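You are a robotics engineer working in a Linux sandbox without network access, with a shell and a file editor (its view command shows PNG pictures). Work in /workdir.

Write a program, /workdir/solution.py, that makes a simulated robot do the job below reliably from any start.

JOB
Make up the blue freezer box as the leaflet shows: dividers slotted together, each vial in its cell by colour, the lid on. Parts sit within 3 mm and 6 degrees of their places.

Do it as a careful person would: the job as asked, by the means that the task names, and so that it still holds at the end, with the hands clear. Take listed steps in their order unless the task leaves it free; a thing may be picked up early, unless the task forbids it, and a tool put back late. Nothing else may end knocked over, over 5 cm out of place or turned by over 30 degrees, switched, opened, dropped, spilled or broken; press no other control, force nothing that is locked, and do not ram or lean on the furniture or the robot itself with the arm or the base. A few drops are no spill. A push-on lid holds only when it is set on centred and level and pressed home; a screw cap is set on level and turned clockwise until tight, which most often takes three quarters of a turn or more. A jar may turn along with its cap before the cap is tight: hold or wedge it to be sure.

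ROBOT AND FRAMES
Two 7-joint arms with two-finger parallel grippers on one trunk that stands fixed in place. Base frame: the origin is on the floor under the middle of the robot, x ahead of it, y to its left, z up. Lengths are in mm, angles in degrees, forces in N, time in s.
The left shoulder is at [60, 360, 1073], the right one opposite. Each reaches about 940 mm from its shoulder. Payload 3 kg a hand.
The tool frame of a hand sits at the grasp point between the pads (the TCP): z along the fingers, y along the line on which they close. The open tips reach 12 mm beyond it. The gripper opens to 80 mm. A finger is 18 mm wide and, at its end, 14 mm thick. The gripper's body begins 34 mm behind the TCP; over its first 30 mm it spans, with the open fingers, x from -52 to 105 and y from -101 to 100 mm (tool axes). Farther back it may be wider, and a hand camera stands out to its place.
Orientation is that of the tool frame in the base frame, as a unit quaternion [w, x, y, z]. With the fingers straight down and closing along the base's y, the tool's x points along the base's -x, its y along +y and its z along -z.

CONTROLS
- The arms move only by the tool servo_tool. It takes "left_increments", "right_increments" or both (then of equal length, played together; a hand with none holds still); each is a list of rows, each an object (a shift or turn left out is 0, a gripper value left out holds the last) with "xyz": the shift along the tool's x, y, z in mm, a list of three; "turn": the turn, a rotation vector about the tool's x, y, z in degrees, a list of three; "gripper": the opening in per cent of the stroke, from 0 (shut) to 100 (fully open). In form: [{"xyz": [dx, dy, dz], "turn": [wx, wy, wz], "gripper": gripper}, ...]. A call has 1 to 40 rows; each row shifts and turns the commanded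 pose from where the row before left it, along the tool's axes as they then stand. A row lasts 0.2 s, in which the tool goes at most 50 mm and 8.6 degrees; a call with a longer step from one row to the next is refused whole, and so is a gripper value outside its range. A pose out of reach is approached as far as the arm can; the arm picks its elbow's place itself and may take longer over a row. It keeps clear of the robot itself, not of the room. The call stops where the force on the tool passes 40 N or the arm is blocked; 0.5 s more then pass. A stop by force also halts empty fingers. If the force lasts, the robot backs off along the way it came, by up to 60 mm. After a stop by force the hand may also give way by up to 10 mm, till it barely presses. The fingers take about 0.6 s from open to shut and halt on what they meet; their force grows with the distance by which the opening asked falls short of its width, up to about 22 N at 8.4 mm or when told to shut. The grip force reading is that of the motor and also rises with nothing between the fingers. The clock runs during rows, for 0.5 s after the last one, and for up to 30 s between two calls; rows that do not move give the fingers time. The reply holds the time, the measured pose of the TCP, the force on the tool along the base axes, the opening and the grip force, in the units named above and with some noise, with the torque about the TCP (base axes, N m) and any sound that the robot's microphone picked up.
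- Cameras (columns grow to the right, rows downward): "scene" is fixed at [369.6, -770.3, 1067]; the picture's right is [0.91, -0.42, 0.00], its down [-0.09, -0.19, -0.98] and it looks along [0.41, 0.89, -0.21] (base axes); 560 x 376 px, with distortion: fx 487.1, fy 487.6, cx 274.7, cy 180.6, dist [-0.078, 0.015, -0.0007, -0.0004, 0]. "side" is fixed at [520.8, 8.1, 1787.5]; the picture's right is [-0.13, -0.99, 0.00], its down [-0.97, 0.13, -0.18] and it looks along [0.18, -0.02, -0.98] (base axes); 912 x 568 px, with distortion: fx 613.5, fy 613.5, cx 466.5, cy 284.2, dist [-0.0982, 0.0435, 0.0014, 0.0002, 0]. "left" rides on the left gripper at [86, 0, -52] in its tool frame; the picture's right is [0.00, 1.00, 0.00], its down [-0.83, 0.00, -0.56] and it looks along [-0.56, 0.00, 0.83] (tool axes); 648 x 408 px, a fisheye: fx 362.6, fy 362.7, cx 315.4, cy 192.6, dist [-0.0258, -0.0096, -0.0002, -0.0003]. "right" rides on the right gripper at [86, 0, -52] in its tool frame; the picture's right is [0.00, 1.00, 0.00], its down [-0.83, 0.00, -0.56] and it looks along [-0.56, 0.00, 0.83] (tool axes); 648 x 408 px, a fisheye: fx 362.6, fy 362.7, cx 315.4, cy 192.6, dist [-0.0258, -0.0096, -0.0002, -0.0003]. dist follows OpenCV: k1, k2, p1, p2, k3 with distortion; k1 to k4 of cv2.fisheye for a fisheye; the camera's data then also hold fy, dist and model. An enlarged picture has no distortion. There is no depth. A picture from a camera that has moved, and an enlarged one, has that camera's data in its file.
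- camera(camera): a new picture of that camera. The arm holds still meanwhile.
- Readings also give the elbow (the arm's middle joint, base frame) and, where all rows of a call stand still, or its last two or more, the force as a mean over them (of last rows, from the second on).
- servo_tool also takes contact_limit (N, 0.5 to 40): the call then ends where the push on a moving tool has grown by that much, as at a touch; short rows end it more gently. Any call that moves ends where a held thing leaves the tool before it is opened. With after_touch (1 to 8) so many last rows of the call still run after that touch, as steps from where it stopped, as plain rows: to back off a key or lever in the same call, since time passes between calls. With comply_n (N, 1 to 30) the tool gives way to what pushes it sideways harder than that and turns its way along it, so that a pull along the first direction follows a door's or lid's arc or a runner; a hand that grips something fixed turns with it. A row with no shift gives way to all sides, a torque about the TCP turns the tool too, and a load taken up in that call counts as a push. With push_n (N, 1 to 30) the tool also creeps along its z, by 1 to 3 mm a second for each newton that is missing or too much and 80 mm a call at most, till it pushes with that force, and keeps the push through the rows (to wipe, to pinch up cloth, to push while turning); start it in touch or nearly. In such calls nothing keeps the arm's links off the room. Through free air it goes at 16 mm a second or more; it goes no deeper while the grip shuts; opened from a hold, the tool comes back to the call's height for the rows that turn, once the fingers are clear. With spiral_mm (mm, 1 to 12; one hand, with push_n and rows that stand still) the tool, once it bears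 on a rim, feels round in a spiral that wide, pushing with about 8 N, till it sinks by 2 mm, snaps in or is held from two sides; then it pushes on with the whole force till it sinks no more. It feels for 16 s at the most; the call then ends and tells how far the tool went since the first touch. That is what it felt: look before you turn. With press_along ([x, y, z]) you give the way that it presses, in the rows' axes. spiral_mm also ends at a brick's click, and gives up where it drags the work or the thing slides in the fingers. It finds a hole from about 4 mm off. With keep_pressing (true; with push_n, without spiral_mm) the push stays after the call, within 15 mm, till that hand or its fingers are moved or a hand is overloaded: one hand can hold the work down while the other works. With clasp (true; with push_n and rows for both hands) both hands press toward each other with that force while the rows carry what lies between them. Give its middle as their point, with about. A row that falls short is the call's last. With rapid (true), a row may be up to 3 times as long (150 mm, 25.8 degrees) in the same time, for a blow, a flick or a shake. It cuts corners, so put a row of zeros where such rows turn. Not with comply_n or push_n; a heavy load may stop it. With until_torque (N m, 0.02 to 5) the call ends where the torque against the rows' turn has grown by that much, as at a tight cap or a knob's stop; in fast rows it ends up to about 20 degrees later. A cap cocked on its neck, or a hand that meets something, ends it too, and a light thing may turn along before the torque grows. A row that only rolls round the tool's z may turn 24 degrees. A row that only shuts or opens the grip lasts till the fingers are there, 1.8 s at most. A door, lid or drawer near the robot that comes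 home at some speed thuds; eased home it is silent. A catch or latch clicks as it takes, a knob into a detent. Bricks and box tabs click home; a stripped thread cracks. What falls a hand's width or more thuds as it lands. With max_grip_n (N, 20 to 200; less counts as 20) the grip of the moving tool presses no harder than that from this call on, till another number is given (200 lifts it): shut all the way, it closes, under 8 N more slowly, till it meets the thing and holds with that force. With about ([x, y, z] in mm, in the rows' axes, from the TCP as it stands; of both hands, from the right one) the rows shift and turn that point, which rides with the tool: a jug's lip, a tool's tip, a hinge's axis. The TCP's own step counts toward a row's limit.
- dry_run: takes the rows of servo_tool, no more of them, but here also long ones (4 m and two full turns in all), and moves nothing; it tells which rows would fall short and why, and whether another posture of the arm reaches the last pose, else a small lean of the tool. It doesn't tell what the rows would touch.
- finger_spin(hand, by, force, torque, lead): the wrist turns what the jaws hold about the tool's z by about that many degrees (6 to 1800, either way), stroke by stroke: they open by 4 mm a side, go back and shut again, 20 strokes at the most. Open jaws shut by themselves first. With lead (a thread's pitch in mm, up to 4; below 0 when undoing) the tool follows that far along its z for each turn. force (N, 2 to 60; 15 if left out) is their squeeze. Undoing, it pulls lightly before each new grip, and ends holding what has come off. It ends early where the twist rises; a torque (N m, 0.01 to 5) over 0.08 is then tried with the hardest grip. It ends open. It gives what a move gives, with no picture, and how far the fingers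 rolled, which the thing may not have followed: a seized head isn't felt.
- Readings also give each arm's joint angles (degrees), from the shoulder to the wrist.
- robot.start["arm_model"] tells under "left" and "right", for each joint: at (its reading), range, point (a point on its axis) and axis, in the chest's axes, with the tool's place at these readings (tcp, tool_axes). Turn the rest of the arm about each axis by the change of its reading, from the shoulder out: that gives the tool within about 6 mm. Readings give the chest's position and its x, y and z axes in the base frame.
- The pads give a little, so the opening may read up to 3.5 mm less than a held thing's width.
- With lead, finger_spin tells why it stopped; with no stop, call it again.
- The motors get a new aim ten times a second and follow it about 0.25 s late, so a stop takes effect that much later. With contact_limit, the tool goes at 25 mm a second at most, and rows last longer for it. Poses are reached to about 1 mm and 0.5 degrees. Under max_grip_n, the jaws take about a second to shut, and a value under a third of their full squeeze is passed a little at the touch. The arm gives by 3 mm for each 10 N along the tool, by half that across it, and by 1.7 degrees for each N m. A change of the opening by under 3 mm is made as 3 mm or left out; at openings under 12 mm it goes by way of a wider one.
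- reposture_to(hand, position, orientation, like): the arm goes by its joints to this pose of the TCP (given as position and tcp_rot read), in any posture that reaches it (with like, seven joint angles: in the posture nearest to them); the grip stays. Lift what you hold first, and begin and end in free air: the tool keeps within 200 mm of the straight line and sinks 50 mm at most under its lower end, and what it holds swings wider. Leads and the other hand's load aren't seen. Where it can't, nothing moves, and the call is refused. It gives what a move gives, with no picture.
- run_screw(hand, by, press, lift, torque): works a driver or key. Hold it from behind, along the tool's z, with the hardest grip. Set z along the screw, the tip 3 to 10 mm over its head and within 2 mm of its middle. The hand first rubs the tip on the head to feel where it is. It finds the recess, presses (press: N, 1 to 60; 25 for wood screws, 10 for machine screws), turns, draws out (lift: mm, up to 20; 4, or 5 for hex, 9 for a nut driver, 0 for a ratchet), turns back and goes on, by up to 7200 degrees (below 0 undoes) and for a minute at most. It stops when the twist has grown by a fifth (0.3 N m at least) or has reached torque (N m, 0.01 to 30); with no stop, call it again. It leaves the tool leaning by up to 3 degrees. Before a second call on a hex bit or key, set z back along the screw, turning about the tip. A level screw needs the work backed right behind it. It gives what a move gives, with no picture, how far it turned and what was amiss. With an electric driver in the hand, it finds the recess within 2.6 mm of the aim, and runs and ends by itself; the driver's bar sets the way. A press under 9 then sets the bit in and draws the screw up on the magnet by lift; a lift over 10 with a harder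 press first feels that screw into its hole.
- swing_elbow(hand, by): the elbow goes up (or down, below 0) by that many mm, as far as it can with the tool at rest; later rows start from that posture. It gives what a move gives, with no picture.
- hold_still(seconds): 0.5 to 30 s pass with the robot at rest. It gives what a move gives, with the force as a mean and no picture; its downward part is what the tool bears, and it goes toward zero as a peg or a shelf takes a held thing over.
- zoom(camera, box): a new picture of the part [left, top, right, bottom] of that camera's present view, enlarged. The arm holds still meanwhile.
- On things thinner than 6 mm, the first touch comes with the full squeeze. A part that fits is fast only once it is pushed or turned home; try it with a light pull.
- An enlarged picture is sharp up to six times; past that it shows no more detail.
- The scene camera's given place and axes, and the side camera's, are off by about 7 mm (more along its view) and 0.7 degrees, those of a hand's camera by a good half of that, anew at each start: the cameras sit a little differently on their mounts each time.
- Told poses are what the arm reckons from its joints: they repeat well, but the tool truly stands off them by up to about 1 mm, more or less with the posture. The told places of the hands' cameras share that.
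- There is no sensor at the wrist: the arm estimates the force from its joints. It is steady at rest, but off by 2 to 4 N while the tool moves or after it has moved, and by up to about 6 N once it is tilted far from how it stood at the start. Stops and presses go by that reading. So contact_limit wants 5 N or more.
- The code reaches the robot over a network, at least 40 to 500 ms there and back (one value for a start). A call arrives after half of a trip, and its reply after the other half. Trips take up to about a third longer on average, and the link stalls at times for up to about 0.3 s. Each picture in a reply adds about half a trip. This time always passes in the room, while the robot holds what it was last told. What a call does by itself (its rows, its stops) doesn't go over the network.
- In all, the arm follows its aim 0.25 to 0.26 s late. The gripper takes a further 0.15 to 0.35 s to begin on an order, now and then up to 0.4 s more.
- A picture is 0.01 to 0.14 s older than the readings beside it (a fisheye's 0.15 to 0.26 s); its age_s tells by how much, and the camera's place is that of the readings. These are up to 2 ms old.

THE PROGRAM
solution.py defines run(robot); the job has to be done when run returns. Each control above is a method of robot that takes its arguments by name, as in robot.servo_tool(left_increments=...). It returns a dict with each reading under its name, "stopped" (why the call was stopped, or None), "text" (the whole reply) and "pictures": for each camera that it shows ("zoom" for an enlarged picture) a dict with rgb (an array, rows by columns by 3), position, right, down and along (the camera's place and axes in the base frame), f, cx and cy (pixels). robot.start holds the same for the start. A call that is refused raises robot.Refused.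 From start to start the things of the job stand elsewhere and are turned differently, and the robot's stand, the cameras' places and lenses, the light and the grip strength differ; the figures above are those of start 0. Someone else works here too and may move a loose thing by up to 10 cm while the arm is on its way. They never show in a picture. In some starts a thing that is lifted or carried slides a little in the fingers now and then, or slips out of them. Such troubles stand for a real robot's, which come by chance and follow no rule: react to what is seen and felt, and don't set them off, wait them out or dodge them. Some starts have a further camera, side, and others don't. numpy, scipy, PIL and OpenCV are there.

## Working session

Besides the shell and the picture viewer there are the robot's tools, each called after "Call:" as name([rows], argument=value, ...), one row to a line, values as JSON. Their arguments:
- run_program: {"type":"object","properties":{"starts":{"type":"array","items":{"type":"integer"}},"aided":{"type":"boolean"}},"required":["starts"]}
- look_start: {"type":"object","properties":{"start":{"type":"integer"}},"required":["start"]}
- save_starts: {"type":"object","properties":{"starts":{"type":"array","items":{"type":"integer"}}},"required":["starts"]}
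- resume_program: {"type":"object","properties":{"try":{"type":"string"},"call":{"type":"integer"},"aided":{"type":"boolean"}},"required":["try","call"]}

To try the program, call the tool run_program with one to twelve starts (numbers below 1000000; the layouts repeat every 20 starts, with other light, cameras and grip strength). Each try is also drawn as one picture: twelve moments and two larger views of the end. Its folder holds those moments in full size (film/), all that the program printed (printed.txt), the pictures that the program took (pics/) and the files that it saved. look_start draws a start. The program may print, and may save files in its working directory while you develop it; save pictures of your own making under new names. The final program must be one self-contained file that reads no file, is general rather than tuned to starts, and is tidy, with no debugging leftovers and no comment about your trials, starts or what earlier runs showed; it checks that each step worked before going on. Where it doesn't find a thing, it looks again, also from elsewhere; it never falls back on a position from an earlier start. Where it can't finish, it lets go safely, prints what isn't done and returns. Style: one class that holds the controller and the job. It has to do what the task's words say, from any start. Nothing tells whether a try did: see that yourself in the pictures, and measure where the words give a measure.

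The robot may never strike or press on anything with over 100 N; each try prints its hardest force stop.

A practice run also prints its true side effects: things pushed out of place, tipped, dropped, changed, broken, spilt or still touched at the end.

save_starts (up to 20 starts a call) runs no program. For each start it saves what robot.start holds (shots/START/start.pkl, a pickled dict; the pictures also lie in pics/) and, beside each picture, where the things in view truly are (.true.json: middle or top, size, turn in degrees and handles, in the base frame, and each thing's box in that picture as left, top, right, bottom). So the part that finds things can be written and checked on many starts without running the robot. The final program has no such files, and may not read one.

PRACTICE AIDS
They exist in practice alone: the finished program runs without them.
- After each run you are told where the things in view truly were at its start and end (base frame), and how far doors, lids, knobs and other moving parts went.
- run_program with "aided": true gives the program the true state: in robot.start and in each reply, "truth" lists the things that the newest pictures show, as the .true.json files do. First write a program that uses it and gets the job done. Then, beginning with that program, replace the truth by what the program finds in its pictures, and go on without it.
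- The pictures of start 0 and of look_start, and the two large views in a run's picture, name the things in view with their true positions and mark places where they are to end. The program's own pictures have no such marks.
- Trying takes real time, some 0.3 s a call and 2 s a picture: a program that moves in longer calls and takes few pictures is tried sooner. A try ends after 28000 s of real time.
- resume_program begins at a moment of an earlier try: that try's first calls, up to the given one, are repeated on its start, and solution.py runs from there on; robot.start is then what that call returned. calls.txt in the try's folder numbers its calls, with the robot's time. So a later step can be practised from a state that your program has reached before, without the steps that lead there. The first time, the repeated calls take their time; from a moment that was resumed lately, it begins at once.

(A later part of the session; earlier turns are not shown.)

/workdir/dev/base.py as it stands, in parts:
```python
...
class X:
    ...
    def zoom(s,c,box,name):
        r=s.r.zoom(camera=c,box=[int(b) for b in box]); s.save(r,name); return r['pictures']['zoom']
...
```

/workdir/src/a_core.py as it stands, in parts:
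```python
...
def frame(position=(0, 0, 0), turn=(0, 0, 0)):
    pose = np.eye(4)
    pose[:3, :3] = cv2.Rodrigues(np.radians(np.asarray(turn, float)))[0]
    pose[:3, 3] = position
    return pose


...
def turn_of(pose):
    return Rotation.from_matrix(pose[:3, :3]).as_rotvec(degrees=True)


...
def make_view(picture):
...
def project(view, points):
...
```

Call:
run_program(starts=[61,63,65,77,95,3,11,31,41,81,83,86], aided=true)

```text
start 61: the program ran to its end; ended at 905 s after 586 calls; force stops 0; side effects: none; picture: runs/019_start61/film.png
truly, at the start (base frame, mm): long divider middle [616.0, 288.0, 770.0], turned -85.0 degrees; long divider middle [654.0, 291.0, 770.0], turned -85.0 degrees; short divider middle [530.0, 325.0, 770.0], turned -85.0 degrees; short divider middle [538.0, 236.0, 770.0], turned -85.0 degrees; short divider middle [570.0, 329.0, 770.0], turned -85.0 degrees; short divider middle [578.0, 239.0, 770.0], turned -85.0 degrees; red vial middle [546.0, -88.0, 781.0], turned -95.0 degrees; yellow vial middle [543.0, -128.0, 781.0], turned -95.0 degrees; purple vial middle [539.0, -167.0, 781.0], turned -95.0 degrees; green vial middle [535.0, -207.0, 781.0], turned -95.0 degrees; purple vial middle [582.0, -111.0, 781.0], turned -95.0 degrees; red vial middle [579.0, -151.0, 781.0], turned -95.0 degrees; yellow vial middle [494.0, -188.0, 771.0], turned 150.0 degrees; box lid middle [658.0, -158.0, 783.0], turned -95.0 degrees; divider board middle [584.0, 285.0, 751.0], turned -85.0 degrees; freezer box middle [618.0, 50.0, 775.0], turned -90.0 degrees
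truly, at the end (base frame, mm): long divider middle [630.0, 51.0, 782.0], turned -90.0 degrees; long divider middle [607.0, 50.0, 782.0], turned -90.0 degrees; short divider middle [619.0, 17.0, 782.0], turned 0.0 degrees; short divider middle [619.0, 39.0, 782.0], turned 180.0 degrees; short divider middle [618.0, 84.0, 782.0], turned 0.0 degrees; short divider middle [619.0, 62.0, 782.0], turned 0.0 degrees; red vial middle [640.0, 73.0, 793.0], turned -75.0 degrees; yellow vial middle [619.0, 6.0, 793.0], turned -98.0 degrees; purple vial middle [641.0, 29.0, 793.0], turned -97.0 degrees; green vial middle [618.0, 51.0, 793.0], turned -45.0 degrees; purple vial middle [596.0, 72.0, 793.0], turned -46.0 degrees; red vial middle [596.0, 28.0, 793.0], turned -50.0 degrees; yellow vial middle [619.0, 95.0, 793.0], turned 168.0 degrees; box lid middle [619.0, 51.0, 811.0], turned -90.0 degrees; divider board middle [584.0, 285.0, 751.0], turned -85.0 degrees; vial board middle [607.0, -154.0, 755.0], turned -95.0 degrees
Trying again: the lid slipped from the fingers.
The freezer box is made up.
real 1310 cpu 65 sim 904.6

start 63: the program ran to its end; ended at 1027 s after 802 calls; force stops 0; side effects: none; picture: runs/019_start63/film.png
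truly, at the start (base frame, mm): long divider middle [815.0, 204.0, 770.0], turned -74.0 degrees; long divider middle [852.0, 214.0, 770.0], turned -74.0 degrees; short divider middle [724.0, 224.0, 770.0], turned -74.0 degrees; short divider middle [748.0, 138.0, 770.0], turned -74.0 degrees; short divider middle [762.0, 235.0, 770.0], turned -74.0 degrees; short divider middle [787.0, 149.0, 770.0], turned -74.0 degrees; red vial middle [732.0, -220.0, 781.0], turned -90.0 degrees; yellow vial middle [732.0, -260.0, 781.0], turned -90.0 degrees; purple vial middle [732.0, -300.0, 781.0], turned -90.0 degrees; green vial middle [689.0, -350.0, 771.0], turned 121.0 degrees; purple vial middle [730.0, -180.0, 771.0], turned -129.0 degrees; red vial middle [770.0, -280.0, 781.0], turned -90.0 degrees; yellow vial middle [752.0, -374.0, 771.0], turned 96.0 degrees; box lid middle [850.0, -280.0, 783.0], turned -90.0 degrees; vial board middle [798.0, -280.0, 755.0], turned -90.0 degrees
truly, at the end (base frame, mm): long divider middle [830.0, -49.0, 782.0], turned -90.0 degrees; long divider middle [807.0, -49.0, 782.0], turned -90.0 degrees; short divider middle [818.0, -61.0, 782.0], turned 0.0 degrees; short divider middle [818.0, -38.0, 782.0], turned 0.0 degrees; short divider middle [818.0, -83.0, 782.0], turned 0.0 degrees; short divider middle [819.0, -15.0, 782.0], turned 0.0 degrees; red vial middle [796.0, -71.0, 793.0], turned -101.0 degrees; yellow vial middle [819.0, -94.0, 793.0], turned -125.0 degrees; purple vial middle [841.0, -72.0, 793.0], turned -114.0 degrees; green vial middle [819.0, -49.0, 793.0], turned 169.0 degrees; purple vial middle [796.0, -26.0, 793.0], turned 169.0 degrees; red vial middle [840.0, -27.0, 793.0], turned -66.0 degrees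; yellow vial middle [820.0, -4.0, 793.0], turned 80.0 degrees; box lid middle [819.0, -50.0, 811.0], turned -90.0 degrees
Trying again: the short divider sticks above its seat.
Trying again: the green vial slipped from the fingers.
The freezer box is made up.
real 1721 cpu 98 sim 1026.9

start 65: the program ran to its end; ended at 897 s after 611 calls; force stops 0; side effects: none; picture: runs/019_start65/film.png
truly, at the start (base frame, mm): long divider middle [681.0, 344.0, 770.0], turned -82.0 degrees; long divider middle [718.0, 350.0, 770.0], turned -82.0 degrees; short divider middle [593.0, 378.0, 770.0], turned -82.0 degrees; short divider middle [606.0, 289.0, 770.0], turned -82.0 degrees; short divider middle [633.0, 383.0, 770.0], turned -82.0 degrees; short divider middle [645.0, 294.0, 770.0], turned -82.0 degrees; red vial middle [596.0, -8.0, 748.0], turned 3.0 degrees; yellow vial middle [581.0, -108.0, 781.0], turned -87.0 degrees; purple vial middle [584.0, -148.0, 781.0], turned -87.0 degrees; green vial middle [586.0, -188.0, 781.0], turned -87.0 degrees; purple vial middle [618.0, -86.0, 781.0], turned -87.0 degrees; red vial middle [620.0, -126.0, 781.0], turned -87.0 degrees; yellow vial middle [538.0, -216.0, 771.0], turned 107.0 degrees; box lid middle [700.0, -121.0, 783.0], turned -87.0 degrees; vial board middle [648.0, -124.0, 755.0], turned -87.0 degrees; divider board middle [649.0, 340.0, 751.0], turned -82.0 degrees
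truly, at the end (base frame, mm): long divider middle [680.0, 100.0, 782.0], turned -90.0 degrees; long divider middle [657.0, 100.0, 782.0], turned -90.0 degrees; short divider middle [669.0, 67.0, 782.0], turned 0.0 degrees; short divider middle [669.0, 89.0, 782.0], turned 0.0 degrees; short divider middle [669.0, 134.0, 782.0], turned 0.0 degrees; short divider middle [669.0, 111.0, 782.0], turned 0.0 degrees; red vial middle [646.0, 79.0, 793.0], turned -56.0 degrees; yellow vial middle [669.0, 56.0, 793.0], turned -79.0 degrees; purple vial middle [691.0, 78.0, 793.0], turned -77.0 degrees; green vial middle [668.0, 100.0, 793.0], turned -36.0 degrees; purple vial middle [646.0, 122.0, 793.0], turned -42.0 degrees; red vial middle [691.0, 122.0, 793.0], turned -29.0 degrees; yellow vial middle [669.0, 144.0, 793.0], turned 129.0 degrees; box lid middle [669.0, 101.0, 811.0], turned -90.0 degrees; divider board middle [649.0, 340.0, 751.0], turned -82.0 degrees
The freezer box is made up.
real 1531 cpu 182 sim 897.2

start 77: the program ran to its end; ended at 785 s after 567 calls; force stops 0; side effects: none; picture: runs/019_start77/film.png
truly, at the start (base frame, mm): long divider middle [718.0, 347.0, 770.0], turned -76.0 degrees; long divider middle [755.0, 356.0, 770.0], turned -76.0 degrees; short divider middle [627.0, 370.0, 770.0], turned -76.0 degrees; short divider middle [649.0, 283.0, 770.0], turned -76.0 degrees; short divider middle [666.0, 380.0, 770.0], turned -76.0 degrees; short divider middle [688.0, 293.0, 770.0], turned -76.0 degrees; red vial middle [643.0, -26.0, 771.0], turned 166.0 degrees; yellow vial middle [632.0, -110.0, 781.0], turned -90.0 degrees; purple vial middle [632.0, -150.0, 781.0], turned -90.0 degrees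; green vial middle [632.0, -190.0, 781.0], turned -90.0 degrees; purple vial middle [670.0, -90.0, 781.0], turned -90.0 degrees; red vial middle [670.0, -130.0, 781.0], turned -90.0 degrees; yellow vial middle [564.0, -179.0, 748.0], turned -101.0 degrees; box lid middle [750.0, -130.0, 783.0], turned -90.0 degrees; vial board middle [698.0, -130.0, 755.0], turned -90.0 degrees; divider board middle [687.0, 339.0, 751.0], turned -76.0 degrees
truly, at the end (base frame, mm): long divider middle [730.0, 99.0, 782.0], turned -90.0 degrees; long divider middle [708.0, 99.0, 782.0], turned -90.0 degrees; short divider middle [718.0, 111.0, 782.0], turned 0.0 degrees; short divider middle [719.0, 88.0, 782.0], turned 0.0 degrees; short divider middle [719.0, 65.0, 782.0], turned 0.0 degrees; short divider middle [719.0, 133.0, 782.0], turned 180.0 degrees; red vial middle [741.0, 122.0, 793.0], turned 180.0 degrees; yellow vial middle [718.0, 144.0, 793.0], turned -93.0 degrees; purple vial middle [741.0, 78.0, 793.0], turned -25.0 degrees; green vial middle [718.0, 99.0, 793.0], turned 77.0 degrees; purple vial middle [696.0, 122.0, 793.0], turned -141.0 degrees; red vial middle [696.0, 77.0, 793.0], turned -25.0 degrees; yellow vial middle [719.0, 54.0, 793.0], turned 39.0 degrees; box lid middle [719.0, 99.0, 811.0], turned -90.0 degrees; divider board middle [687.0, 339.0, 751.0], turned -76.0 degrees
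Trying again: the short divider slipped from the fingers.
The freezer box is made up.
real 1277 cpu 83 sim 784.6

start 95: the program ran to its end; ended at 906 s after 527 calls; force stops 0; side effects: none; picture: runs/019_start95/film.png
truly, at the start (base frame, mm): long divider middle [680.0, 285.0, 770.0], turned -90.0 degrees; long divider middle [718.0, 285.0, 770.0], turned -90.0 degrees; short divider middle [598.0, 330.0, 770.0], turned -90.0 degrees; short divider middle [598.0, 240.0, 770.0], turned -90.0 degrees; short divider middle [638.0, 330.0, 770.0], turned -90.0 degrees; short divider middle [638.0, 240.0, 770.0], turned -90.0 degrees; red vial middle [582.0, -120.0, 781.0], turned -90.0 degrees; yellow vial middle [582.0, -160.0, 781.0], turned -90.0 degrees; purple vial middle [582.0, -200.0, 781.0], turned -90.0 degrees; green vial middle [582.0, -240.0, 781.0], turned -90.0 degrees; purple vial middle [622.0, -85.0, 771.0], turned -76.0 degrees; red vial middle [620.0, -180.0, 781.0], turned -90.0 degrees; yellow vial middle [535.0, -217.0, 771.0], turned -76.0 degrees; box lid middle [700.0, -180.0, 783.0], turned -90.0 degrees; freezer box middle [668.0, 50.0, 775.0], turned -90.0 degrees; divider board middle [648.0, 285.0, 751.0], turned -90.0 degrees
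truly, at the end (base frame, mm): long divider middle [679.0, 51.0, 782.0], turned -90.0 degrees; long divider middle [657.0, 51.0, 782.0], turned -90.0 degrees; short divider middle [668.0, 17.0, 782.0], turned 0.0 degrees; short divider middle [668.0, 39.0, 782.0], turned 0.0 degrees; short divider middle [668.0, 85.0, 782.0], turned 0.0 degrees; short divider middle [668.0, 62.0, 782.0], turned 0.0 degrees; red vial middle [645.0, 28.0, 793.0], turned -43.0 degrees; yellow vial middle [669.0, 95.0, 793.0], turned -76.0 degrees; purple vial middle [645.0, 72.0, 793.0], turned -39.0 degrees; green vial middle [668.0, 51.0, 793.0], turned -133.0 degrees; purple vial middle [690.0, 29.0, 793.0], turned -77.0 degrees; red vial middle [691.0, 72.0, 793.0], turned -76.0 degrees; yellow vial middle [669.0, 6.0, 793.0], turned -67.0 degrees; box lid middle [667.0, 51.0, 811.0], turned -90.0 degrees; divider board middle [648.0, 285.0, 751.0], turned -90.0 degrees; vial board middle [648.0, -180.0, 755.0], turned -90.0 degrees
The freezer box is made up.
real 1322 cpu 62 sim 906.2

start 3: the program ran to its end; ended at 978 s after 720 calls; force stops 0; side effects: none; picture: runs/019_start3/film.png
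truly, at the start (base frame, mm): long divider middle [815.0, 204.0, 770.0], turned -74.0 degrees; long divider middle [852.0, 214.0, 770.0], turned -74.0 degrees; short divider middle [724.0, 225.0, 770.0], turned -74.0 degrees; short divider middle [748.0, 138.0, 770.0], turned -74.0 degrees; short divider middle [762.0, 236.0, 770.0], turned -74.0 degrees; short divider middle [787.0, 149.0, 770.0], turned -74.0 degrees; red vial middle [732.0, -220.0, 781.0], turned -90.0 degrees; yellow vial middle [732.0, -260.0, 781.0], turned -90.0 degrees; purple vial middle [732.0, -300.0, 781.0], turned -90.0 degrees; green vial middle [689.0, -350.0, 771.0], turned 121.0 degrees; purple vial middle [730.0, -180.0, 771.0], turned -129.0 degrees; red vial middle [770.0, -280.0, 781.0], turned -90.0 degrees; yellow vial middle [752.0, -374.0, 771.0], turned 96.0 degrees; box lid middle [850.0, -280.0, 783.0], turned -90.0 degrees; divider board middle [784.0, 195.0, 751.0], turned -74.0 degrees; freezer box middle [818.0, -50.0, 775.0], turned -90.0 degrees
truly, at the end (base frame, mm): long divider middle [829.0, -49.0, 782.0], turned -90.0 degrees; long divider middle [807.0, -49.0, 782.0], turned -90.0 degrees; short divider middle [818.0, -61.0, 782.0], turned 0.0 degrees; short divider middle [818.0, -38.0, 782.0], turned 0.0 degrees; short divider middle [818.0, -83.0, 782.0], turned 0.0 degrees; short divider middle [818.0, -16.0, 782.0], turned -1.0 degrees; red vial middle [795.0, -71.0, 793.0], turned -101.0 degrees; yellow vial middle [819.0, -95.0, 793.0], turned -124.0 degrees; purple vial middle [841.0, -72.0, 793.0], turned -131.0 degrees; green vial middle [819.0, -50.0, 793.0], turned 122.0 degrees; purple vial middle [797.0, -26.0, 793.0], turned 172.0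 degrees; red vial middle [841.0, -27.0, 793.0], turned -68.0 degrees; yellow vial middle [820.0, -4.0, 793.0], turned 83.0 degrees; box lid middle [819.0, -50.0, 811.0], turned -90.0 degrees
Trying again: the short divider sticks above its seat.
Trying again: the yellow vial is not where it was.
The freezer box is made up.
real 1607 cpu 95 sim 977.7

start 11: the program ran to its end; ended at 1044 s after 595 calls; force stops 0; side effects: none; picture: runs/019_start11/film.png
truly, at the start (base frame, mm): long divider middle [773.0, 358.0, 770.0], turned -75.0 degrees; long divider middle [810.0, 368.0, 770.0], turned -75.0 degrees; short divider middle [682.0, 380.0, 770.0], turned -75.0 degrees; short divider middle [706.0, 293.0, 770.0], turned -75.0 degrees; short divider middle [721.0, 390.0, 770.0], turned -75.0 degrees; short divider middle [744.0, 303.0, 770.0], turned -75.0 degrees; red vial middle [699.0, -9.0, 748.0], turned 174.0 degrees; yellow vial middle [686.0, -109.0, 781.0], turned -98.0 degrees; purple vial middle [680.0, -148.0, 781.0], turned -98.0 degrees; green vial middle [649.0, -198.0, 781.0], turned -163.0 degrees; purple vial middle [727.0, -94.0, 781.0], turned -98.0 degrees; red vial middle [721.0, -134.0, 781.0], turned -98.0 degrees; yellow vial middle [731.0, -253.0, 748.0], turned 172.0 degrees; box lid middle [811.0, -104.0, 783.0], turned 67.0 degrees; vial board middle [748.0, -138.0, 755.0], turned -98.0 degrees; freezer box middle [768.0, 100.0, 775.0], turned -90.0 degrees
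truly, at the end (base frame, mm): long divider middle [779.0, 101.0, 782.0], turned -90.0 degrees; long divider middle [757.0, 101.0, 782.0], turned -90.0 degrees; short divider middle [769.0, 67.0, 782.0], turned 0.0 degrees; short divider middle [769.0, 89.0, 782.0], turned 0.0 degrees; short divider middle [768.0, 134.0, 782.0], turned 0.0 degrees; short divider middle [769.0, 111.0, 782.0], turned 0.0 degrees; red vial middle [746.0, 79.0, 793.0], turned 122.0 degrees; yellow vial middle [769.0, 145.0, 793.0], turned -55.0 degrees; purple vial middle [747.0, 123.0, 793.0], turned -156.0 degrees; green vial middle [768.0, 100.0, 793.0], turned -115.0 degrees; purple vial middle [791.0, 78.0, 793.0], turned -66.0 degrees; red vial middle [791.0, 122.0, 793.0], turned -41.0 degrees; yellow vial middle [768.0, 55.0, 793.0], turned -70.0 degrees; box lid middle [769.0, 101.0, 811.0], turned 90.0 degrees
The freezer box is made up.
real 1694 cpu 238 sim 1044.1

start 31: the program ran to its end; ended at 843 s after 577 calls; force stops 0; side effects: none; picture: runs/019_start31/film.png
truly, at the start (base frame, mm): long divider middle [773.0, 358.0, 770.0], turned -75.0 degrees; long divider middle [810.0, 368.0, 770.0], turned -75.0 degrees; short divider middle [682.0, 380.0, 770.0], turned -75.0 degrees; short divider middle [706.0, 293.0, 770.0], turned -75.0 degrees; short divider middle [721.0, 390.0, 770.0], turned -75.0 degrees; short divider middle [744.0, 303.0, 770.0], turned -75.0 degrees; red vial middle [699.0, -9.0, 748.0], turned 174.0 degrees; yellow vial middle [686.0, -109.0, 781.0], turned -98.0 degrees; purple vial middle [680.0, -148.0, 781.0], turned -98.0 degrees; green vial middle [649.0, -198.0, 781.0], turned -163.0 degrees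; purple vial middle [727.0, -94.0, 781.0], turned -98.0 degrees; red vial middle [721.0, -134.0, 781.0], turned -98.0 degrees; yellow vial middle [731.0, -253.0, 748.0], turned 172.0 degrees; box lid middle [811.0, -104.0, 783.0], turned 67.0 degrees; vial board middle [748.0, -138.0, 755.0], turned -98.0 degrees; divider board middle [742.0, 349.0, 751.0], turned -75.0 degrees
truly, at the end (base frame, mm): long divider middle [780.0, 100.0, 782.0], turned -90.0 degrees; long divider middle [757.0, 100.0, 782.0], turned -90.0 degrees; short divider middle [768.0, 66.0, 782.0], turned 0.0 degrees; short divider middle [768.0, 89.0, 782.0], turned 0.0 degrees; short divider middle [769.0, 134.0, 782.0], turned 0.0 degrees; short divider middle [769.0, 111.0, 782.0], turned 0.0 degrees; red vial middle [747.0, 77.0, 793.0], turned 124.0 degrees; yellow vial middle [768.0, 145.0, 793.0], turned -56.0 degrees; purple vial middle [748.0, 123.0, 793.0], turned -13.0 degrees; green vial middle [768.0, 100.0, 793.0], turned -127.0 degrees; purple vial middle [791.0, 78.0, 793.0], turned -104.0 degrees; red vial middle [791.0, 123.0, 793.0], turned -37.0 degrees; yellow vial middle [769.0, 56.0, 793.0], turned -70.0 degrees; box lid middle [769.0, 99.0, 811.0], turned 90.0 degrees
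Trying again: the short divider slipped from the fingers.
The freezer box is made up.
real 1432 cpu 182 sim 843.0

start 41: the program ran to its end; ended at 874 s after 557 calls; force stops 0; side effects: none; picture: runs/019_start41/film.png
truly, at the start (base frame, mm): long divider middle [616.0, 288.0, 770.0], turned -85.0 degrees; long divider middle [654.0, 291.0, 770.0], turned -85.0 degrees; short divider middle [530.0, 325.0, 770.0], turned -85.0 degrees; short divider middle [538.0, 236.0, 770.0], turned -85.0 degrees; short divider middle [570.0, 329.0, 770.0], turned -85.0 degrees; short divider middle [578.0, 239.0, 770.0], turned -85.0 degrees; red vial middle [546.0, -88.0, 781.0], turned -95.0 degrees; yellow vial middle [543.0, -128.0, 781.0], turned -95.0 degrees; purple vial middle [539.0, -167.0, 781.0], turned -95.0 degrees; green vial middle [535.0, -207.0, 781.0], turned -95.0 degrees; purple vial middle [582.0, -111.0, 781.0], turned -95.0 degrees; red vial middle [579.0, -151.0, 781.0], turned -95.0 degrees; yellow vial middle [494.0, -188.0, 771.0], turned 150.0 degrees; box lid middle [658.0, -158.0, 783.0], turned -95.0 degrees; vial board middle [607.0, -154.0, 755.0], turned -95.0 degrees; divider board middle [584.0, 285.0, 751.0], turned -85.0 degrees
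truly, at the end (base frame, mm): long divider middle [629.0, 50.0, 782.0], turned -90.0 degrees; long divider middle [607.0, 50.0, 782.0], turned -90.0 degrees; short divider middle [618.0, 84.0, 782.0], turned -180.0 degrees; short divider middle [618.0, 39.0, 782.0], turned -180.0 degrees; short divider middle [618.0, 17.0, 782.0], turned 0.0 degrees; short divider middle [618.0, 62.0, 782.0], turned 0.0 degrees; red vial middle [640.0, 74.0, 793.0], turned -71.0 degrees; yellow vial middle [618.0, 95.0, 793.0], turned -75.0 degrees; purple vial middle [596.0, 72.0, 793.0], turned -60.0 degrees; green vial middle [619.0, 51.0, 793.0], turned -128.0 degrees; purple vial middle [640.0, 28.0, 793.0], turned -96.0 degrees; red vial middle [596.0, 28.0, 793.0], turned -116.0 degrees; yellow vial middle [618.0, 6.0, 793.0], turned 159.0 degrees; box lid middle [618.0, 50.0, 811.0], turned -90.0 degrees; divider board middle [584.0, 285.0, 751.0], turned -85.0 degrees; vial board middle [607.0, -154.0, 755.0], turned -95.0 degrees
Trying again: the short divider slipped from the fingers.
The freezer box is made up.
real 1299 cpu 80 sim 874.0

start 81: the program ran to its end; ended at 750 s after 541 calls; force stops 0; side effects: none; picture: runs/019_start81/film.png
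truly, at the start (base frame, mm): long divider middle [616.0, 288.0, 770.0], turned -85.0 degrees; long divider middle [654.0, 291.0, 770.0], turned -85.0 degrees; short divider middle [530.0, 325.0, 770.0], turned -85.0 degrees; short divider middle [538.0, 236.0, 770.0], turned -85.0 degrees; short divider middle [570.0, 329.0, 770.0], turned -85.0 degrees; short divider middle [578.0, 239.0, 770.0], turned -85.0 degrees; red vial middle [546.0, -88.0, 781.0], turned -95.0 degrees; yellow vial middle [543.0, -128.0, 781.0], turned -95.0 degrees; purple vial middle [539.0, -167.0, 781.0], turned -95.0 degrees; green vial middle [535.0, -207.0, 781.0], turned -95.0 degrees; purple vial middle [582.0, -111.0, 781.0], turned -95.0 degrees; red vial middle [579.0, -151.0, 781.0], turned -95.0 degrees; yellow vial middle [494.0, -188.0, 771.0], turned 150.0 degrees; box lid middle [658.0, -158.0, 783.0], turned -95.0 degrees; divider board middle [584.0, 285.0, 751.0], turned -85.0 degrees; vial board middle [607.0, -154.0, 755.0], turned -95.0 degrees
truly, at the end (base frame, mm): long divider middle [630.0, 50.0, 782.0], turned -90.0 degrees; long divider middle [607.0, 50.0, 782.0], turned -90.0 degrees; short divider middle [619.0, 17.0, 782.0], turned 0.0 degrees; short divider middle [618.0, 39.0, 782.0], turned -180.0 degrees; short divider middle [618.0, 84.0, 782.0], turned 0.0 degrees; short divider middle [619.0, 61.0, 782.0], turned 0.0 degrees; red vial middle [641.0, 73.0, 793.0], turned -79.0 degrees; yellow vial middle [618.0, 6.0, 793.0], turned -81.0 degrees; purple vial middle [640.0, 29.0, 793.0], turned -97.0 degrees; green vial middle [619.0, 50.0, 793.0], turned -44.0 degrees; purple vial middle [597.0, 72.0, 793.0], turned -47.0 degrees; red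 vial middle [596.0, 27.0, 793.0], turned -31.0 degrees; yellow vial middle [618.0, 95.0, 793.0], turned 173.0 degrees; box lid middle [619.0, 50.0, 811.0], turned -90.0 degrees; divider board middle [584.0, 285.0, 751.0], turned -85.0 degrees; vial board middle [607.0, -154.0, 755.0], turned -95.0 degrees
The freezer box is made up.
real 1180 cpu 65 sim 749.8

start 83: the program ran to its end; ended at 820 s after 593 calls; force stops 0; side effects: none; picture: runs/019_start83/film.png
truly, at the start (base frame, mm): long divider middle [815.0, 204.0, 770.0], turned -74.0 degrees; long divider middle [852.0, 214.0, 770.0], turned -74.0 degrees; short divider middle [724.0, 225.0, 770.0], turned -74.0 degrees; short divider middle [748.0, 138.0, 770.0], turned -74.0 degrees; short divider middle [762.0, 236.0, 770.0], turned -74.0 degrees; short divider middle [787.0, 149.0, 770.0], turned -74.0 degrees; red vial middle [732.0, -220.0, 781.0], turned -90.0 degrees; yellow vial middle [732.0, -260.0, 781.0], turned -90.0 degrees; purple vial middle [732.0, -300.0, 781.0], turned -90.0 degrees; green vial middle [689.0, -350.0, 771.0], turned 121.0 degrees; purple vial middle [730.0, -180.0, 771.0], turned -129.0 degrees; red vial middle [770.0, -280.0, 781.0], turned -90.0 degrees; yellow vial middle [752.0, -374.0, 771.0], turned 96.0 degrees; box lid middle [850.0, -280.0, 783.0], turned -90.0 degrees; divider board middle [784.0, 195.0, 751.0], turned -74.0 degrees; freezer box middle [818.0, -50.0, 775.0], turned -90.0 degrees
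truly, at the end (base frame, mm): long divider middle [830.0, -51.0, 782.0], turned -90.0 degrees; long divider middle [807.0, -51.0, 782.0], turned -90.0 degrees; short divider middle [819.0, -62.0, 782.0], turned 0.0 degrees; short divider middle [819.0, -39.0, 782.0], turned 0.0 degrees; short divider middle [818.0, -84.0, 782.0], turned 0.0 degrees; short divider middle [818.0, -17.0, 782.0], turned 0.0 degrees; red vial middle [797.0, -73.0, 793.0], turned -102.0 degrees; yellow vial middle [820.0, -95.0, 793.0], turned -120.0 degrees; purple vial middle [842.0, -73.0, 793.0], turned -127.0 degrees; green vial middle [819.0, -50.0, 793.0], turned 116.0 degrees; purple vial middle [796.0, -28.0, 793.0], turned 172.0 degrees; red vial middle [841.0, -28.0, 793.0], turned -67.0 degrees; yellow vial middle [818.0, -5.0, 793.0], turned 79.0 degrees; box lid middle [819.0, -51.0, 811.0], turned -90.0 degrees
The freezer box is made up.
real 1338 cpu 82 sim 819.8

start 86: the program ran to its end; ended at 903 s after 563 calls; force stops 0; side effects: none; picture: runs/019_start86/film.png
truly, at the start (base frame, mm): long divider middle [661.0, 241.0, 770.0], turned -82.0 degrees; long divider middle [699.0, 246.0, 770.0], turned -82.0 degrees; short divider middle [573.0, 274.0, 770.0], turned -82.0 degrees; short divider middle [586.0, 185.0, 770.0], turned -82.0 degrees; short divider middle [613.0, 279.0, 770.0], turned -82.0 degrees; short divider middle [626.0, 190.0, 770.0], turned -82.0 degrees; red vial middle [643.0, -119.0, 753.0], turned 31.0 degrees; yellow vial middle [598.0, -208.0, 781.0], turned -93.0 degrees; purple vial middle [596.0, -248.0, 781.0], turned -93.0 degrees; green vial middle [594.0, -288.0, 781.0], turned -93.0 degrees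; purple vial middle [637.0, -190.0, 781.0], turned -93.0 degrees; red vial middle [635.0, -230.0, 781.0], turned -93.0 degrees; yellow vial middle [524.0, -251.0, 748.0], turned 90.0 degrees; box lid middle [715.0, -234.0, 783.0], turned -93.0 degrees; divider board middle [629.0, 236.0, 751.0], turned -82.0 degrees; freezer box middle [668.0, 0.0, 775.0], turned -90.0 degrees
truly, at the end (base frame, mm): long divider middle [680.0, 0.0, 782.0], turned -90.0 degrees; long divider middle [658.0, 0.0, 782.0], turned -90.0 degrees; short divider middle [669.0, -33.0, 782.0], turned 0.0 degrees; short divider middle [669.0, -11.0, 782.0], turned 180.0 degrees; short divider middle [669.0, 34.0, 782.0], turned 0.0 degrees; short divider middle [669.0, 11.0, 782.0], turned 0.0 degrees; red vial middle [646.0, -22.0, 793.0], turned -147.0 degrees; yellow vial middle [668.0, 46.0, 793.0], turned -156.0 degrees; purple vial middle [646.0, 22.0, 793.0], turned -18.0 degrees; green vial middle [670.0, -1.0, 793.0], turned -40.0 degrees; purple vial middle [690.0, -23.0, 793.0], turned -83.0 degrees; red vial middle [691.0, 22.0, 793.0], turned -96.0 degrees; yellow vial middle [668.0, -43.0, 793.0], turned 11.0 degrees; box lid middle [669.0, 1.0, 811.0], turned -90.0 degrees; divider board middle [630.0, 236.0, 751.0], turned -82.0 degrees; vial board middle [663.0, -232.0, 755.0], turned -93.0 degrees
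The freezer box is made up.
real 1459 cpu 184 sim 902.5
```

```bash
cd /workdir; for s in 61 63 77 31 41; do echo == $s; grep -B6 -A16 "slipped from" runs/019_start$s/log.txt | grep -E "servo|repos|UNKNOWN|Trying" | cut -c1-175 | head -8; done
```

```text
== 61
   [530] t=818.3 servo right [659.8, -159.5, 836.2] w 22.5 F [-0.6, 0.3, -0.1]  
   [531] t=820.7 servo right [659.9, -159.6, 815.6] w 22.5 F [-1.3, 1.2, 0.2] {'contact_limit': 10} 
   [532] t=822.5 servo right [659.9, -159.6, 815.8] w 11.7 F [-0.8, 1.0, 0.1]  
   [533] t=824.5 servo right [660.0, -160.0, 846.5] w 12.6 F [1.1, 0.0, -0.9]  
   [534] t=825.5 servo right [658.9, -159.9, 850.3] w 0.0 F [-0.5, 0.0, -1.3]  stopped in row 1 (right hand): the held thing left the tool; the commanded pose is now the measu
Trying again: the lid slipped from the fingers.
   [536] t=828.4 servo right [658.6, -159.8, 930.5] w 0.0 F [-0.5, 1.8, -1.3]  
   [537] t=830.2 servo right [658.7, -159.8, 930.7] w 79.7 F [-0.3, 1.9, -1.1]  
== 63
   [576] t=749.4 servo right [689.1, -349.3, 820.6] w 27.2 F [1.5, -0.3, 0.0]  
   [577] t=751.5 servo right [689.0, -349.3, 800.9] w 27.2 F [0.3, -0.1, 0.9] {'contact_limit': 10} 
   [578] t=752.9 servo right [689.0, -349.3, 800.8] w 16.0 F [0.4, -0.2, 0.9]  
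   [579] t=754.6 servo right [689.0, -349.5, 830.4] w 16.0 F [1.7, -0.2, -1.4]  
   [580] t=756.2 servo right [688.8, -348.6, 910.6] w 0.0 F [2.2, 0.1, 0.8]  stopped in row 4 (right hand): the held thing left the tool; the commanded pose is now the measure
Trying again: the green vial slipped from the fingers.
   [582] t=758.2 servo right [689.0, -349.0, 929.8] w 0.0 F [3.2, -0.5, -0.9]  
   [583] t=759.9 servo right [688.7, -348.7, 930.5] w 79.6 F [3.0, -0.8, -0.6]  
== 77
   [174] t=242.3 servo left [689.6, 291.6, 809.7] w 12.7 F [-0.6, -0.7, -1.3]  
   [175] t=244.5 servo left [689.5, 291.8, 789.4] w 12.7 F [-1.0, -1.0, -1.1] {'contact_limit': 10} 
   [176] t=245.7 servo left [689.4, 291.7, 789.4] w 1.9 F [-1.2, -1.7, -0.6]  
   [177] t=247.3 servo left [688.9, 291.4, 819.9] w 1.6 F [-1.6, -1.5, -1.9]  
   [178] t=248.8 servo left [688.7, 291.4, 880.8] w 1.6 F [-2.0, -1.0, -1.3]  
   [179] t=249.8 servo left [699.9, 257.8, 880.2] w 0.0 F [-1.1, 0.6, -1.3]  stopped in row 3 (left hand): the held thing left the tool; the commanded pose is now the measured
Trying again: the short divider slipped from the fingers.
   [181] t=252.1 servo left [699.8, 257.6, 930.3] w 0.0 F [-1.4, -1.9, -1.3]  
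== 31
   [240] t=319.4 servo left [721.2, 390.0, 810.6] w 12.5 F [0.2, -0.6, 1.6]  
   [241] t=321.6 servo left [721.1, 390.4, 789.8] w 12.5 F [-0.5, -0.8, 2.0] {'contact_limit': 10} 
   [242] t=322.9 servo left [721.2, 390.5, 789.9] w 1.7 F [-0.2, 0.1, 1.7]  
   [243] t=324.5 servo left [720.9, 390.3, 819.7] w 1.7 F [0.5, -0.6, 0.1]  
   [244] t=326.0 servo left [720.9, 390.1, 880.1] w 1.7 F [-0.5, -1.7, 1.6]  
   [245] t=327.4 servo left [741.3, 339.1, 880.8] w 0.0 F [-0.5, -0.9, 1.6]  stopped in row 4 (left hand): the held thing left the tool; the commanded pose is now the measured
Trying again: the short divider slipped from the fingers.
   [247] t=329.6 servo left [741.5, 338.9, 930.4] w 0.0 F [-0.6, -2.1, -0.1]  
== 41
   [211] t=331.4 servo left [531.1, 324.4, 810.5] w 13.4 F [-0.2, -0.3, 0.0]  
   [212] t=333.7 servo left [530.8, 324.9, 790.6] w 13.4 F [-0.5, 1.4, 1.0] {'contact_limit': 10} 
   [213] t=335.2 servo left [530.8, 324.8, 790.6] w 1.4 F [-0.5, 1.3, 0.9]  
   [214] t=337.2 servo left [530.8, 324.9, 820.1] w 1.4 F [-0.6, 0.8, -1.6]  
   [215] t=338.8 servo left [530.9, 324.6, 880.0] w 1.4 F [-0.4, 1.2, -1.1]  
   [216] t=341.2 servo left [596.7, 204.6, 885.0] w 0.0 F [-0.4, -0.4, -0.6]  stopped in row 8 (left hand): the held thing left the tool; the commanded pose is now the measure
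Trying again: the short divider slipped from the fingers.
   [218] t=343.9 servo left [596.4, 204.8, 930.3] w 0.0 F [-0.5, 1.5, -0.1]  
```

```bash
cd /workdir; for s in 63 3; do echo == $s; grep -B110 "sticks above" runs/019_start$s/log.txt | grep -E "stopped|measure_load|Trying|follow_box" | cut -c1-150 | tail -19; done
```

```text
== 63
   [289] fit follow_box  box n=2 q=0.68 at [817.96 -48.85 762.13] yaw -90.1 lean 0.0 d [-0.03  0.05 -0.07] [-0.    0.   -0.09]
   [289] fit measure_load  short divider n=2 q=0.84 at [818.04 -81.93 810.62] yaw 0.6 lean 0.2 d [ 0.21  0.35 -0.54] [-0.22  0.02  0.59]
   [296] t=431.9 servo left [794.5, -84.9, 829.5] w 1.6 F [0.7, -0.3, 2.3] {'contact_limit': 10} stopped in row 5 (left hand): the force on the tool c
   [302] fit follow_box  box n=2 q=0.67 at [818.24 -48.95 762.09] yaw -89.9 lean 0.0 d [ 0.09  0.28 -0.04] [-0.   -0.    0.21]
   [302] fit measure_load  short divider n=2 q=0.88 at [818.16 -81.91 810.89] yaw -0.1 lean 0.3 d [-0.19  0.09  0.11] [-0.18  0.08  0.3 ]
   [309] t=444.7 servo left [795.1, -84.1, 829.7] w 1.6 F [-0.3, 1.1, 2.1] {'contact_limit': 10} stopped in row 5 (left hand): the force on the tool c
   [315] fit follow_box  box n=2 q=0.70 at [818.85 -48.46 762.11] yaw -90.3 lean 0.0 d [-0.48  0.61  0.02] [-0.   -0.   -0.35]
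   [315] fit measure_load  short divider n=2 q=0.86 at [818.79 -83.22 810.91] yaw -0.3 lean 0.2 d [ 0.18 -0.22  0.16] [ 0.04 -0.27 -0.23]
   [322] t=457.8 servo left [794.8, -84.7, 829.8] w 1.6 F [-0.8, -0.2, 2.5] {'contact_limit': 13} stopped in row 6 (left hand): the force on the tool 
   [328] fit follow_box  box n=2 q=0.69 at [818.8  -48.46 762.08] yaw -90.3 lean 0.0 d [-0.   -0.05 -0.03] [-0.    0.   -0.03]
   [328] fit measure_load  short divider n=2 q=0.86 at [819.34 -82.26 810.65] yaw -0.6 lean 0.3 d [-0.18 -0.01 -0.16] [-0.07  0.17 -0.2 ]
   [335] t=470.6 servo left [795.2, -84.5, 829.6] w 1.6 F [-4.1, 0.4, 2.2] {'contact_limit': 13} stopped in row 5 (left hand): the force on the tool c
   [341] fit follow_box  box n=2 q=0.69 at [819.07 -48.38 762.08] yaw -90.4 lean 0.0 d [-0.09  0.26 -0.  ] [ 0.   -0.   -0.05]
   [341] fit measure_load  short divider n=2 q=0.88 at [819.54 -81.72 810.57] yaw -0.2 lean 0.4 d [ 0.22 -0.18  0.48] [ 0.15 -0.17 -0.17]
   [348] t=483.8 servo left [796.0, -83.0, 829.5] w 1.6 F [0.5, -0.2, 2.9] {'contact_limit': 16} stopped in row 5 (left hand): the force on the tool c
   [354] fit follow_box  box n=2 q=0.68 at [818.07 -48.33 762.03] yaw -90.2 lean 0.0 d [-0.04 -1.   -0.05] [-0.    0.    0.14]
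   [354] fit measure_load  short divider n=2 q=0.89 at [818.51 -81.11 809.81] yaw 0.1 lean 0.2 d [-0.23  0.47 -0.35] [ 0.08 -0.04  0.38]
   [361] t=496.7 servo left [795.8, -85.4, 831.2] w 1.6 F [-1.4, -0.1, 2.8] {'contact_limit': 16} stopped in row 7 (left hand): the force on the tool 
Trying again: the short divider sticks above its seat.
== 3
   [291] fit follow_box  box n=2 q=0.71 at [817.39 -48.39 762.07] yaw -89.9 lean 0.0 d [-1.91  0.19  0.04] [-0.   -0.   -0.06]
   [291] fit measure_load  short divider n=2 q=0.85 at [817.22 -81.31 810.05] yaw 1.2 lean 0.4 d [-0.05  2.36 -0.14] [0.18 0.15 0.85]
   [298] t=448.8 servo left [794.3, -83.9, 830.8] w 1.7 F [0.0, -0.9, 2.4] {'contact_limit': 10} stopped in row 6 (left hand): the force on the tool c
   [304] fit follow_box  box n=2 q=0.78 at [818.24 -48.28 762.04] yaw -89.9 lean 0.0 d [-0.11  0.84 -0.02] [ 0.   -0.   -0.04]
   [304] fit measure_load  short divider n=2 q=0.88 at [817.52 -82.33 810.58] yaw 0.2 lean 0.5 d [ 0.1  -0.12  0.25] [-0.47  0.31 -0.07]
   [311] t=461.8 servo left [794.6, -83.3, 831.0] w 1.7 F [-3.2, -0.9, 3.1] {'contact_limit': 10} stopped in row 4 (left hand): the force on the tool 
   [317] fit follow_box  box n=2 q=0.68 at [818.27 -49.45 761.89] yaw -89.9 lean 0.0 d [ 1.17  0.03 -0.15] [ 0.   -0.    0.02]
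   [317] fit measure_load  short divider n=2 q=0.91 at [818.65 -83.82 809.55] yaw 0.2 lean 0.2 d [-0.13 -1.59 -0.67] [-0.1  -0.04 -0.02]
   [324] t=475.1 servo left [795.4, -84.3, 832.6] w 1.7 F [-2.2, 0.1, 2.8] {'contact_limit': 13} stopped in row 6 (left hand): the force on the tool c
   [330] fit follow_box  box n=2 q=0.67 at [818.35 -49.69 762.04] yaw -89.9 lean 0.0 d [0.24 0.08 0.15] [-0.   -0.    0.02]
   [330] fit measure_load  short divider n=2 q=0.78 at [818.47 -81.6  809.02] yaw 0.6 lean 0.6 d [-0.04  1.05 -0.47] [-0.07  0.24  0.36]
   [337] t=488.6 servo left [795.3, -85.9, 832.3] w 1.7 F [-3.2, -0.5, 1.8] {'contact_limit': 13} stopped in row 6 (left hand): the force on the tool 
   [343] fit follow_box  box n=2 q=0.71 at [818.4  -49.58 762.  ] yaw -89.9 lean 0.0 d [-0.11  0.05 -0.05] [-0.   -0.   -0.01]
   [343] fit measure_load  short divider n=2 q=0.92 at [818.86 -84.63 810.29] yaw -0.0 lean 0.1 d [ 0.07 -1.37  0.53] [ 0.12 -0.27 -0.3 ]
   [351] t=503.3 servo left [795.7, -83.3, 829.9] w 1.7 F [-3.0, 1.1, 2.2] {'contact_limit': 16} stopped in row 5 (left hand): the force on the tool c
   [357] fit follow_box  box n=2 q=0.71 at [818.14 -49.43 761.99] yaw -90.2 lean 0.0 d [-0.15 -0.26 -0.01] [ 0.   -0.   -0.32]
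   [357] fit measure_load  short divider n=2 q=0.92 at [818.88 -83.29 811.24] yaw 0.2 lean 0.3 d [-0.    0.03  0.09] [ 0.01 -0.17 -0.14]
   [364] t=516.9 servo left [794.9, -85.1, 832.2] w 1.7 F [-2.1, 0.3, 3.7] {'contact_limit': 16} stopped in row 6 (left hand): the force on the tool c
Trying again: the short divider sticks above its seat.
```

```bash
cd /workdir; sed -n '297,301p' runs/019_start3/calls.txt | cut -c1-200; cat > dev/probe.py <<'E'


def run(robot):
    import cv2
    r = robot.start
    def tool(r):
        w, x, y, z = r["left_tcp_rot"]
        return frame(r["left_position"], Rotation.from_quat([x, y, z, w]).as_rotvec(degrees=True))
    def shots(tag):
        robot.hold_still(seconds=0.5)
        p = robot.camera(camera="right")["pictures"]["right"]; v = make_view(p)
        for k, x in enumerate((818 - 31, 818 + 31)):
            c = project(v, np.array([x, -83.0, 792])); h = 40
            z = robot.zoom(camera="right", box=[int(c[0] - h), int(c[1] - h), int(c[0] + h), int(c[1] + h)])["pictures"]["zoom"]
            cv2.imwrite(f"{tag}_r{k}.png", z["rgb"][..., ::-1])
        p = robot.camera(camera="left")["pictures"]["left"]; v = make_view(p)
        c = project(v, np.array([818 - 31, -83.0, 792])); h = 50
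        z = robot.zoom(camera="left", box=[int(c[0] - h), int(c[1] - h), int(c[0] + h), int(c[1] + h)])["pictures"]["zoom"]
        cv2.imwrite(f"{tag}_l.png", z["rgb"][..., ::-1])
    shots("stall")
    aim = start = tool(r)
    def go(offsets, tag):
        nonlocal aim
        rows = []
        for o in offsets:
            c = frame((818, -83, 790))
            goal = c @ frame(o[:3], (0, 0, o[3])) @ inv(c) @ start
            s = inv(aim) @ goal; aim = goal
            rows.append({"xyz": s[:3, 3].tolist(), "turn": turn_of(s).tolist()})
        r = robot.servo_tool(left_increments=rows)
        print(tag, r["left_position"], r["left_wrist_force"], r["left_torque"], r["stopped"])
    d = -2.0
    go([(0, 0, d, 0)] * 2, "press")
    for tag, o in (("x-", (-1.2, 0, d, 0)), ("x+", (1.2, 0, d, 0)), ("0", (0, 0, d, 0)), ("y+", (0, 1.2, d, 0)), ("y-", (0, -1.2, d, 0)), ("0", (0, 0, d, 0)), ("t+", (0, 0, d, 1.5)), ("t-", (0, 0, d, -1.5)), ("0", (0, 0, d, 0))):
        go([o] * 2, tag)
    shots("after")
E
cat src/a_core.py dev/probe.py > solution.py
```

```text
297 447.1 s servo_tool
298 448.8 s servo_tool
299 450.1 s hold_still
300 451.4 s servo_tool
301 452.2 s servo_tool
```

Call:
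resume_program(try="019_start3", call=299, aided=true)

```text
start 3: the program ran to its end; ended at 464 s after 22 calls; force stops 0; side effects: cb short2 is still touched; picture: runs/020_start3/film.png
truly, at the start (base frame, mm): long divider middle [815.0, 204.0, 770.0], turned -74.0 degrees; long divider middle [852.0, 214.0, 770.0], turned -74.0 degrees; short divider middle [724.0, 225.0, 770.0], turned -74.0 degrees; short divider middle [748.0, 138.0, 770.0], turned -74.0 degrees; short divider middle [762.0, 236.0, 770.0], turned -74.0 degrees; short divider middle [787.0, 149.0, 770.0], turned -74.0 degrees; red vial middle [732.0, -220.0, 781.0], turned -90.0 degrees; yellow vial middle [732.0, -260.0, 781.0], turned -90.0 degrees; purple vial middle [732.0, -300.0, 781.0], turned -90.0 degrees; green vial middle [689.0, -350.0, 771.0], turned 121.0 degrees; purple vial middle [730.0, -180.0, 771.0], turned -129.0 degrees; red vial middle [770.0, -280.0, 781.0], turned -90.0 degrees; yellow vial middle [752.0, -374.0, 771.0], turned 96.0 degrees; box lid middle [850.0, -280.0, 783.0], turned -90.0 degrees; divider board middle [784.0, 195.0, 751.0], turned -74.0 degrees; freezer box middle [818.0, -50.0, 775.0], turned -90.0 degrees
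truly, at the end (base frame, mm): long divider middle [829.0, -50.0, 782.0], turned -90.0 degrees; long divider middle [807.0, -50.0, 782.0], turned -91.0 degrees; short divider middle [818.0, -61.0, 782.0], turned 0.0 degrees; short divider middle [818.0, -39.0, 782.0], turned 0.0 degrees; short divider middle [818.0, -84.0, 807.0], turned -1.0 degrees; short divider middle [787.0, 149.0, 770.0], turned -74.0 degrees; red vial middle [732.0, -220.0, 781.0], turned -90.0 degrees; yellow vial middle [732.0, -260.0, 781.0], turned -90.0 degrees; purple vial middle [732.0, -300.0, 781.0], turned -90.0 degrees; green vial middle [689.0, -350.0, 771.0], turned 121.0 degrees; purple vial middle [730.0, -180.0, 771.0], turned -129.0 degrees; red vial middle [770.0, -280.0, 781.0], turned -90.0 degrees; yellow vial middle [752.0, -374.0, 771.0], turned 96.0 degrees; box lid middle [850.0, -280.0, 783.0], turned -90.0 degrees; freezer box middle [818.0, -50.0, 775.0], turned -90.0 degrees; chill block middle [818.0, -50.0, 754.0], turned -90.0 degrees
press [794.6, -84.3, 830.7] [-0.9, 0.4, 4.6] [-0.17, 0.01, 0.05] None
x- [794.3, -84.0, 830.6] [-0.2, -1.5, 4.9] [-0.15, -0.04, 0.03] None
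x+ [794.7, -84.4, 830.6] [-4.8, 1.9, 5.5] [-0.19, -0.03, -0.07] None
0 [794.6, -84.4, 830.6] [-2.3, 1.4, 5.2] [-0.19, -0.05, -0.07] None
y+ [794.6, -84.1, 830.6] [-0.9, 0.0, 4.4] [-0.3, -0.06, -0.14] None
y- [794.7, -84.6, 830.6] [-3.8, 0.6, 5.2] [-0.01, -0.07, 0.06] None
0 [794.6, -84.5, 830.6] [-2.1, -0.4, 4.9] [-0.06, -0.09, 0.06] None
t+ [794.6, -84.2, 828.4] [0.4, -1.7, 0.0] [0.06, -0.09, 0.28] None
t- [794.5, -83.1, 828.4] [-1.6, -1.7, 0.0] [-0.08, -0.06, 0.23] None
0 [795.2, -83.6, 828.5] [-1.0, 0.5, 0.5] [-0.17, -0.09, -0.04] None
```

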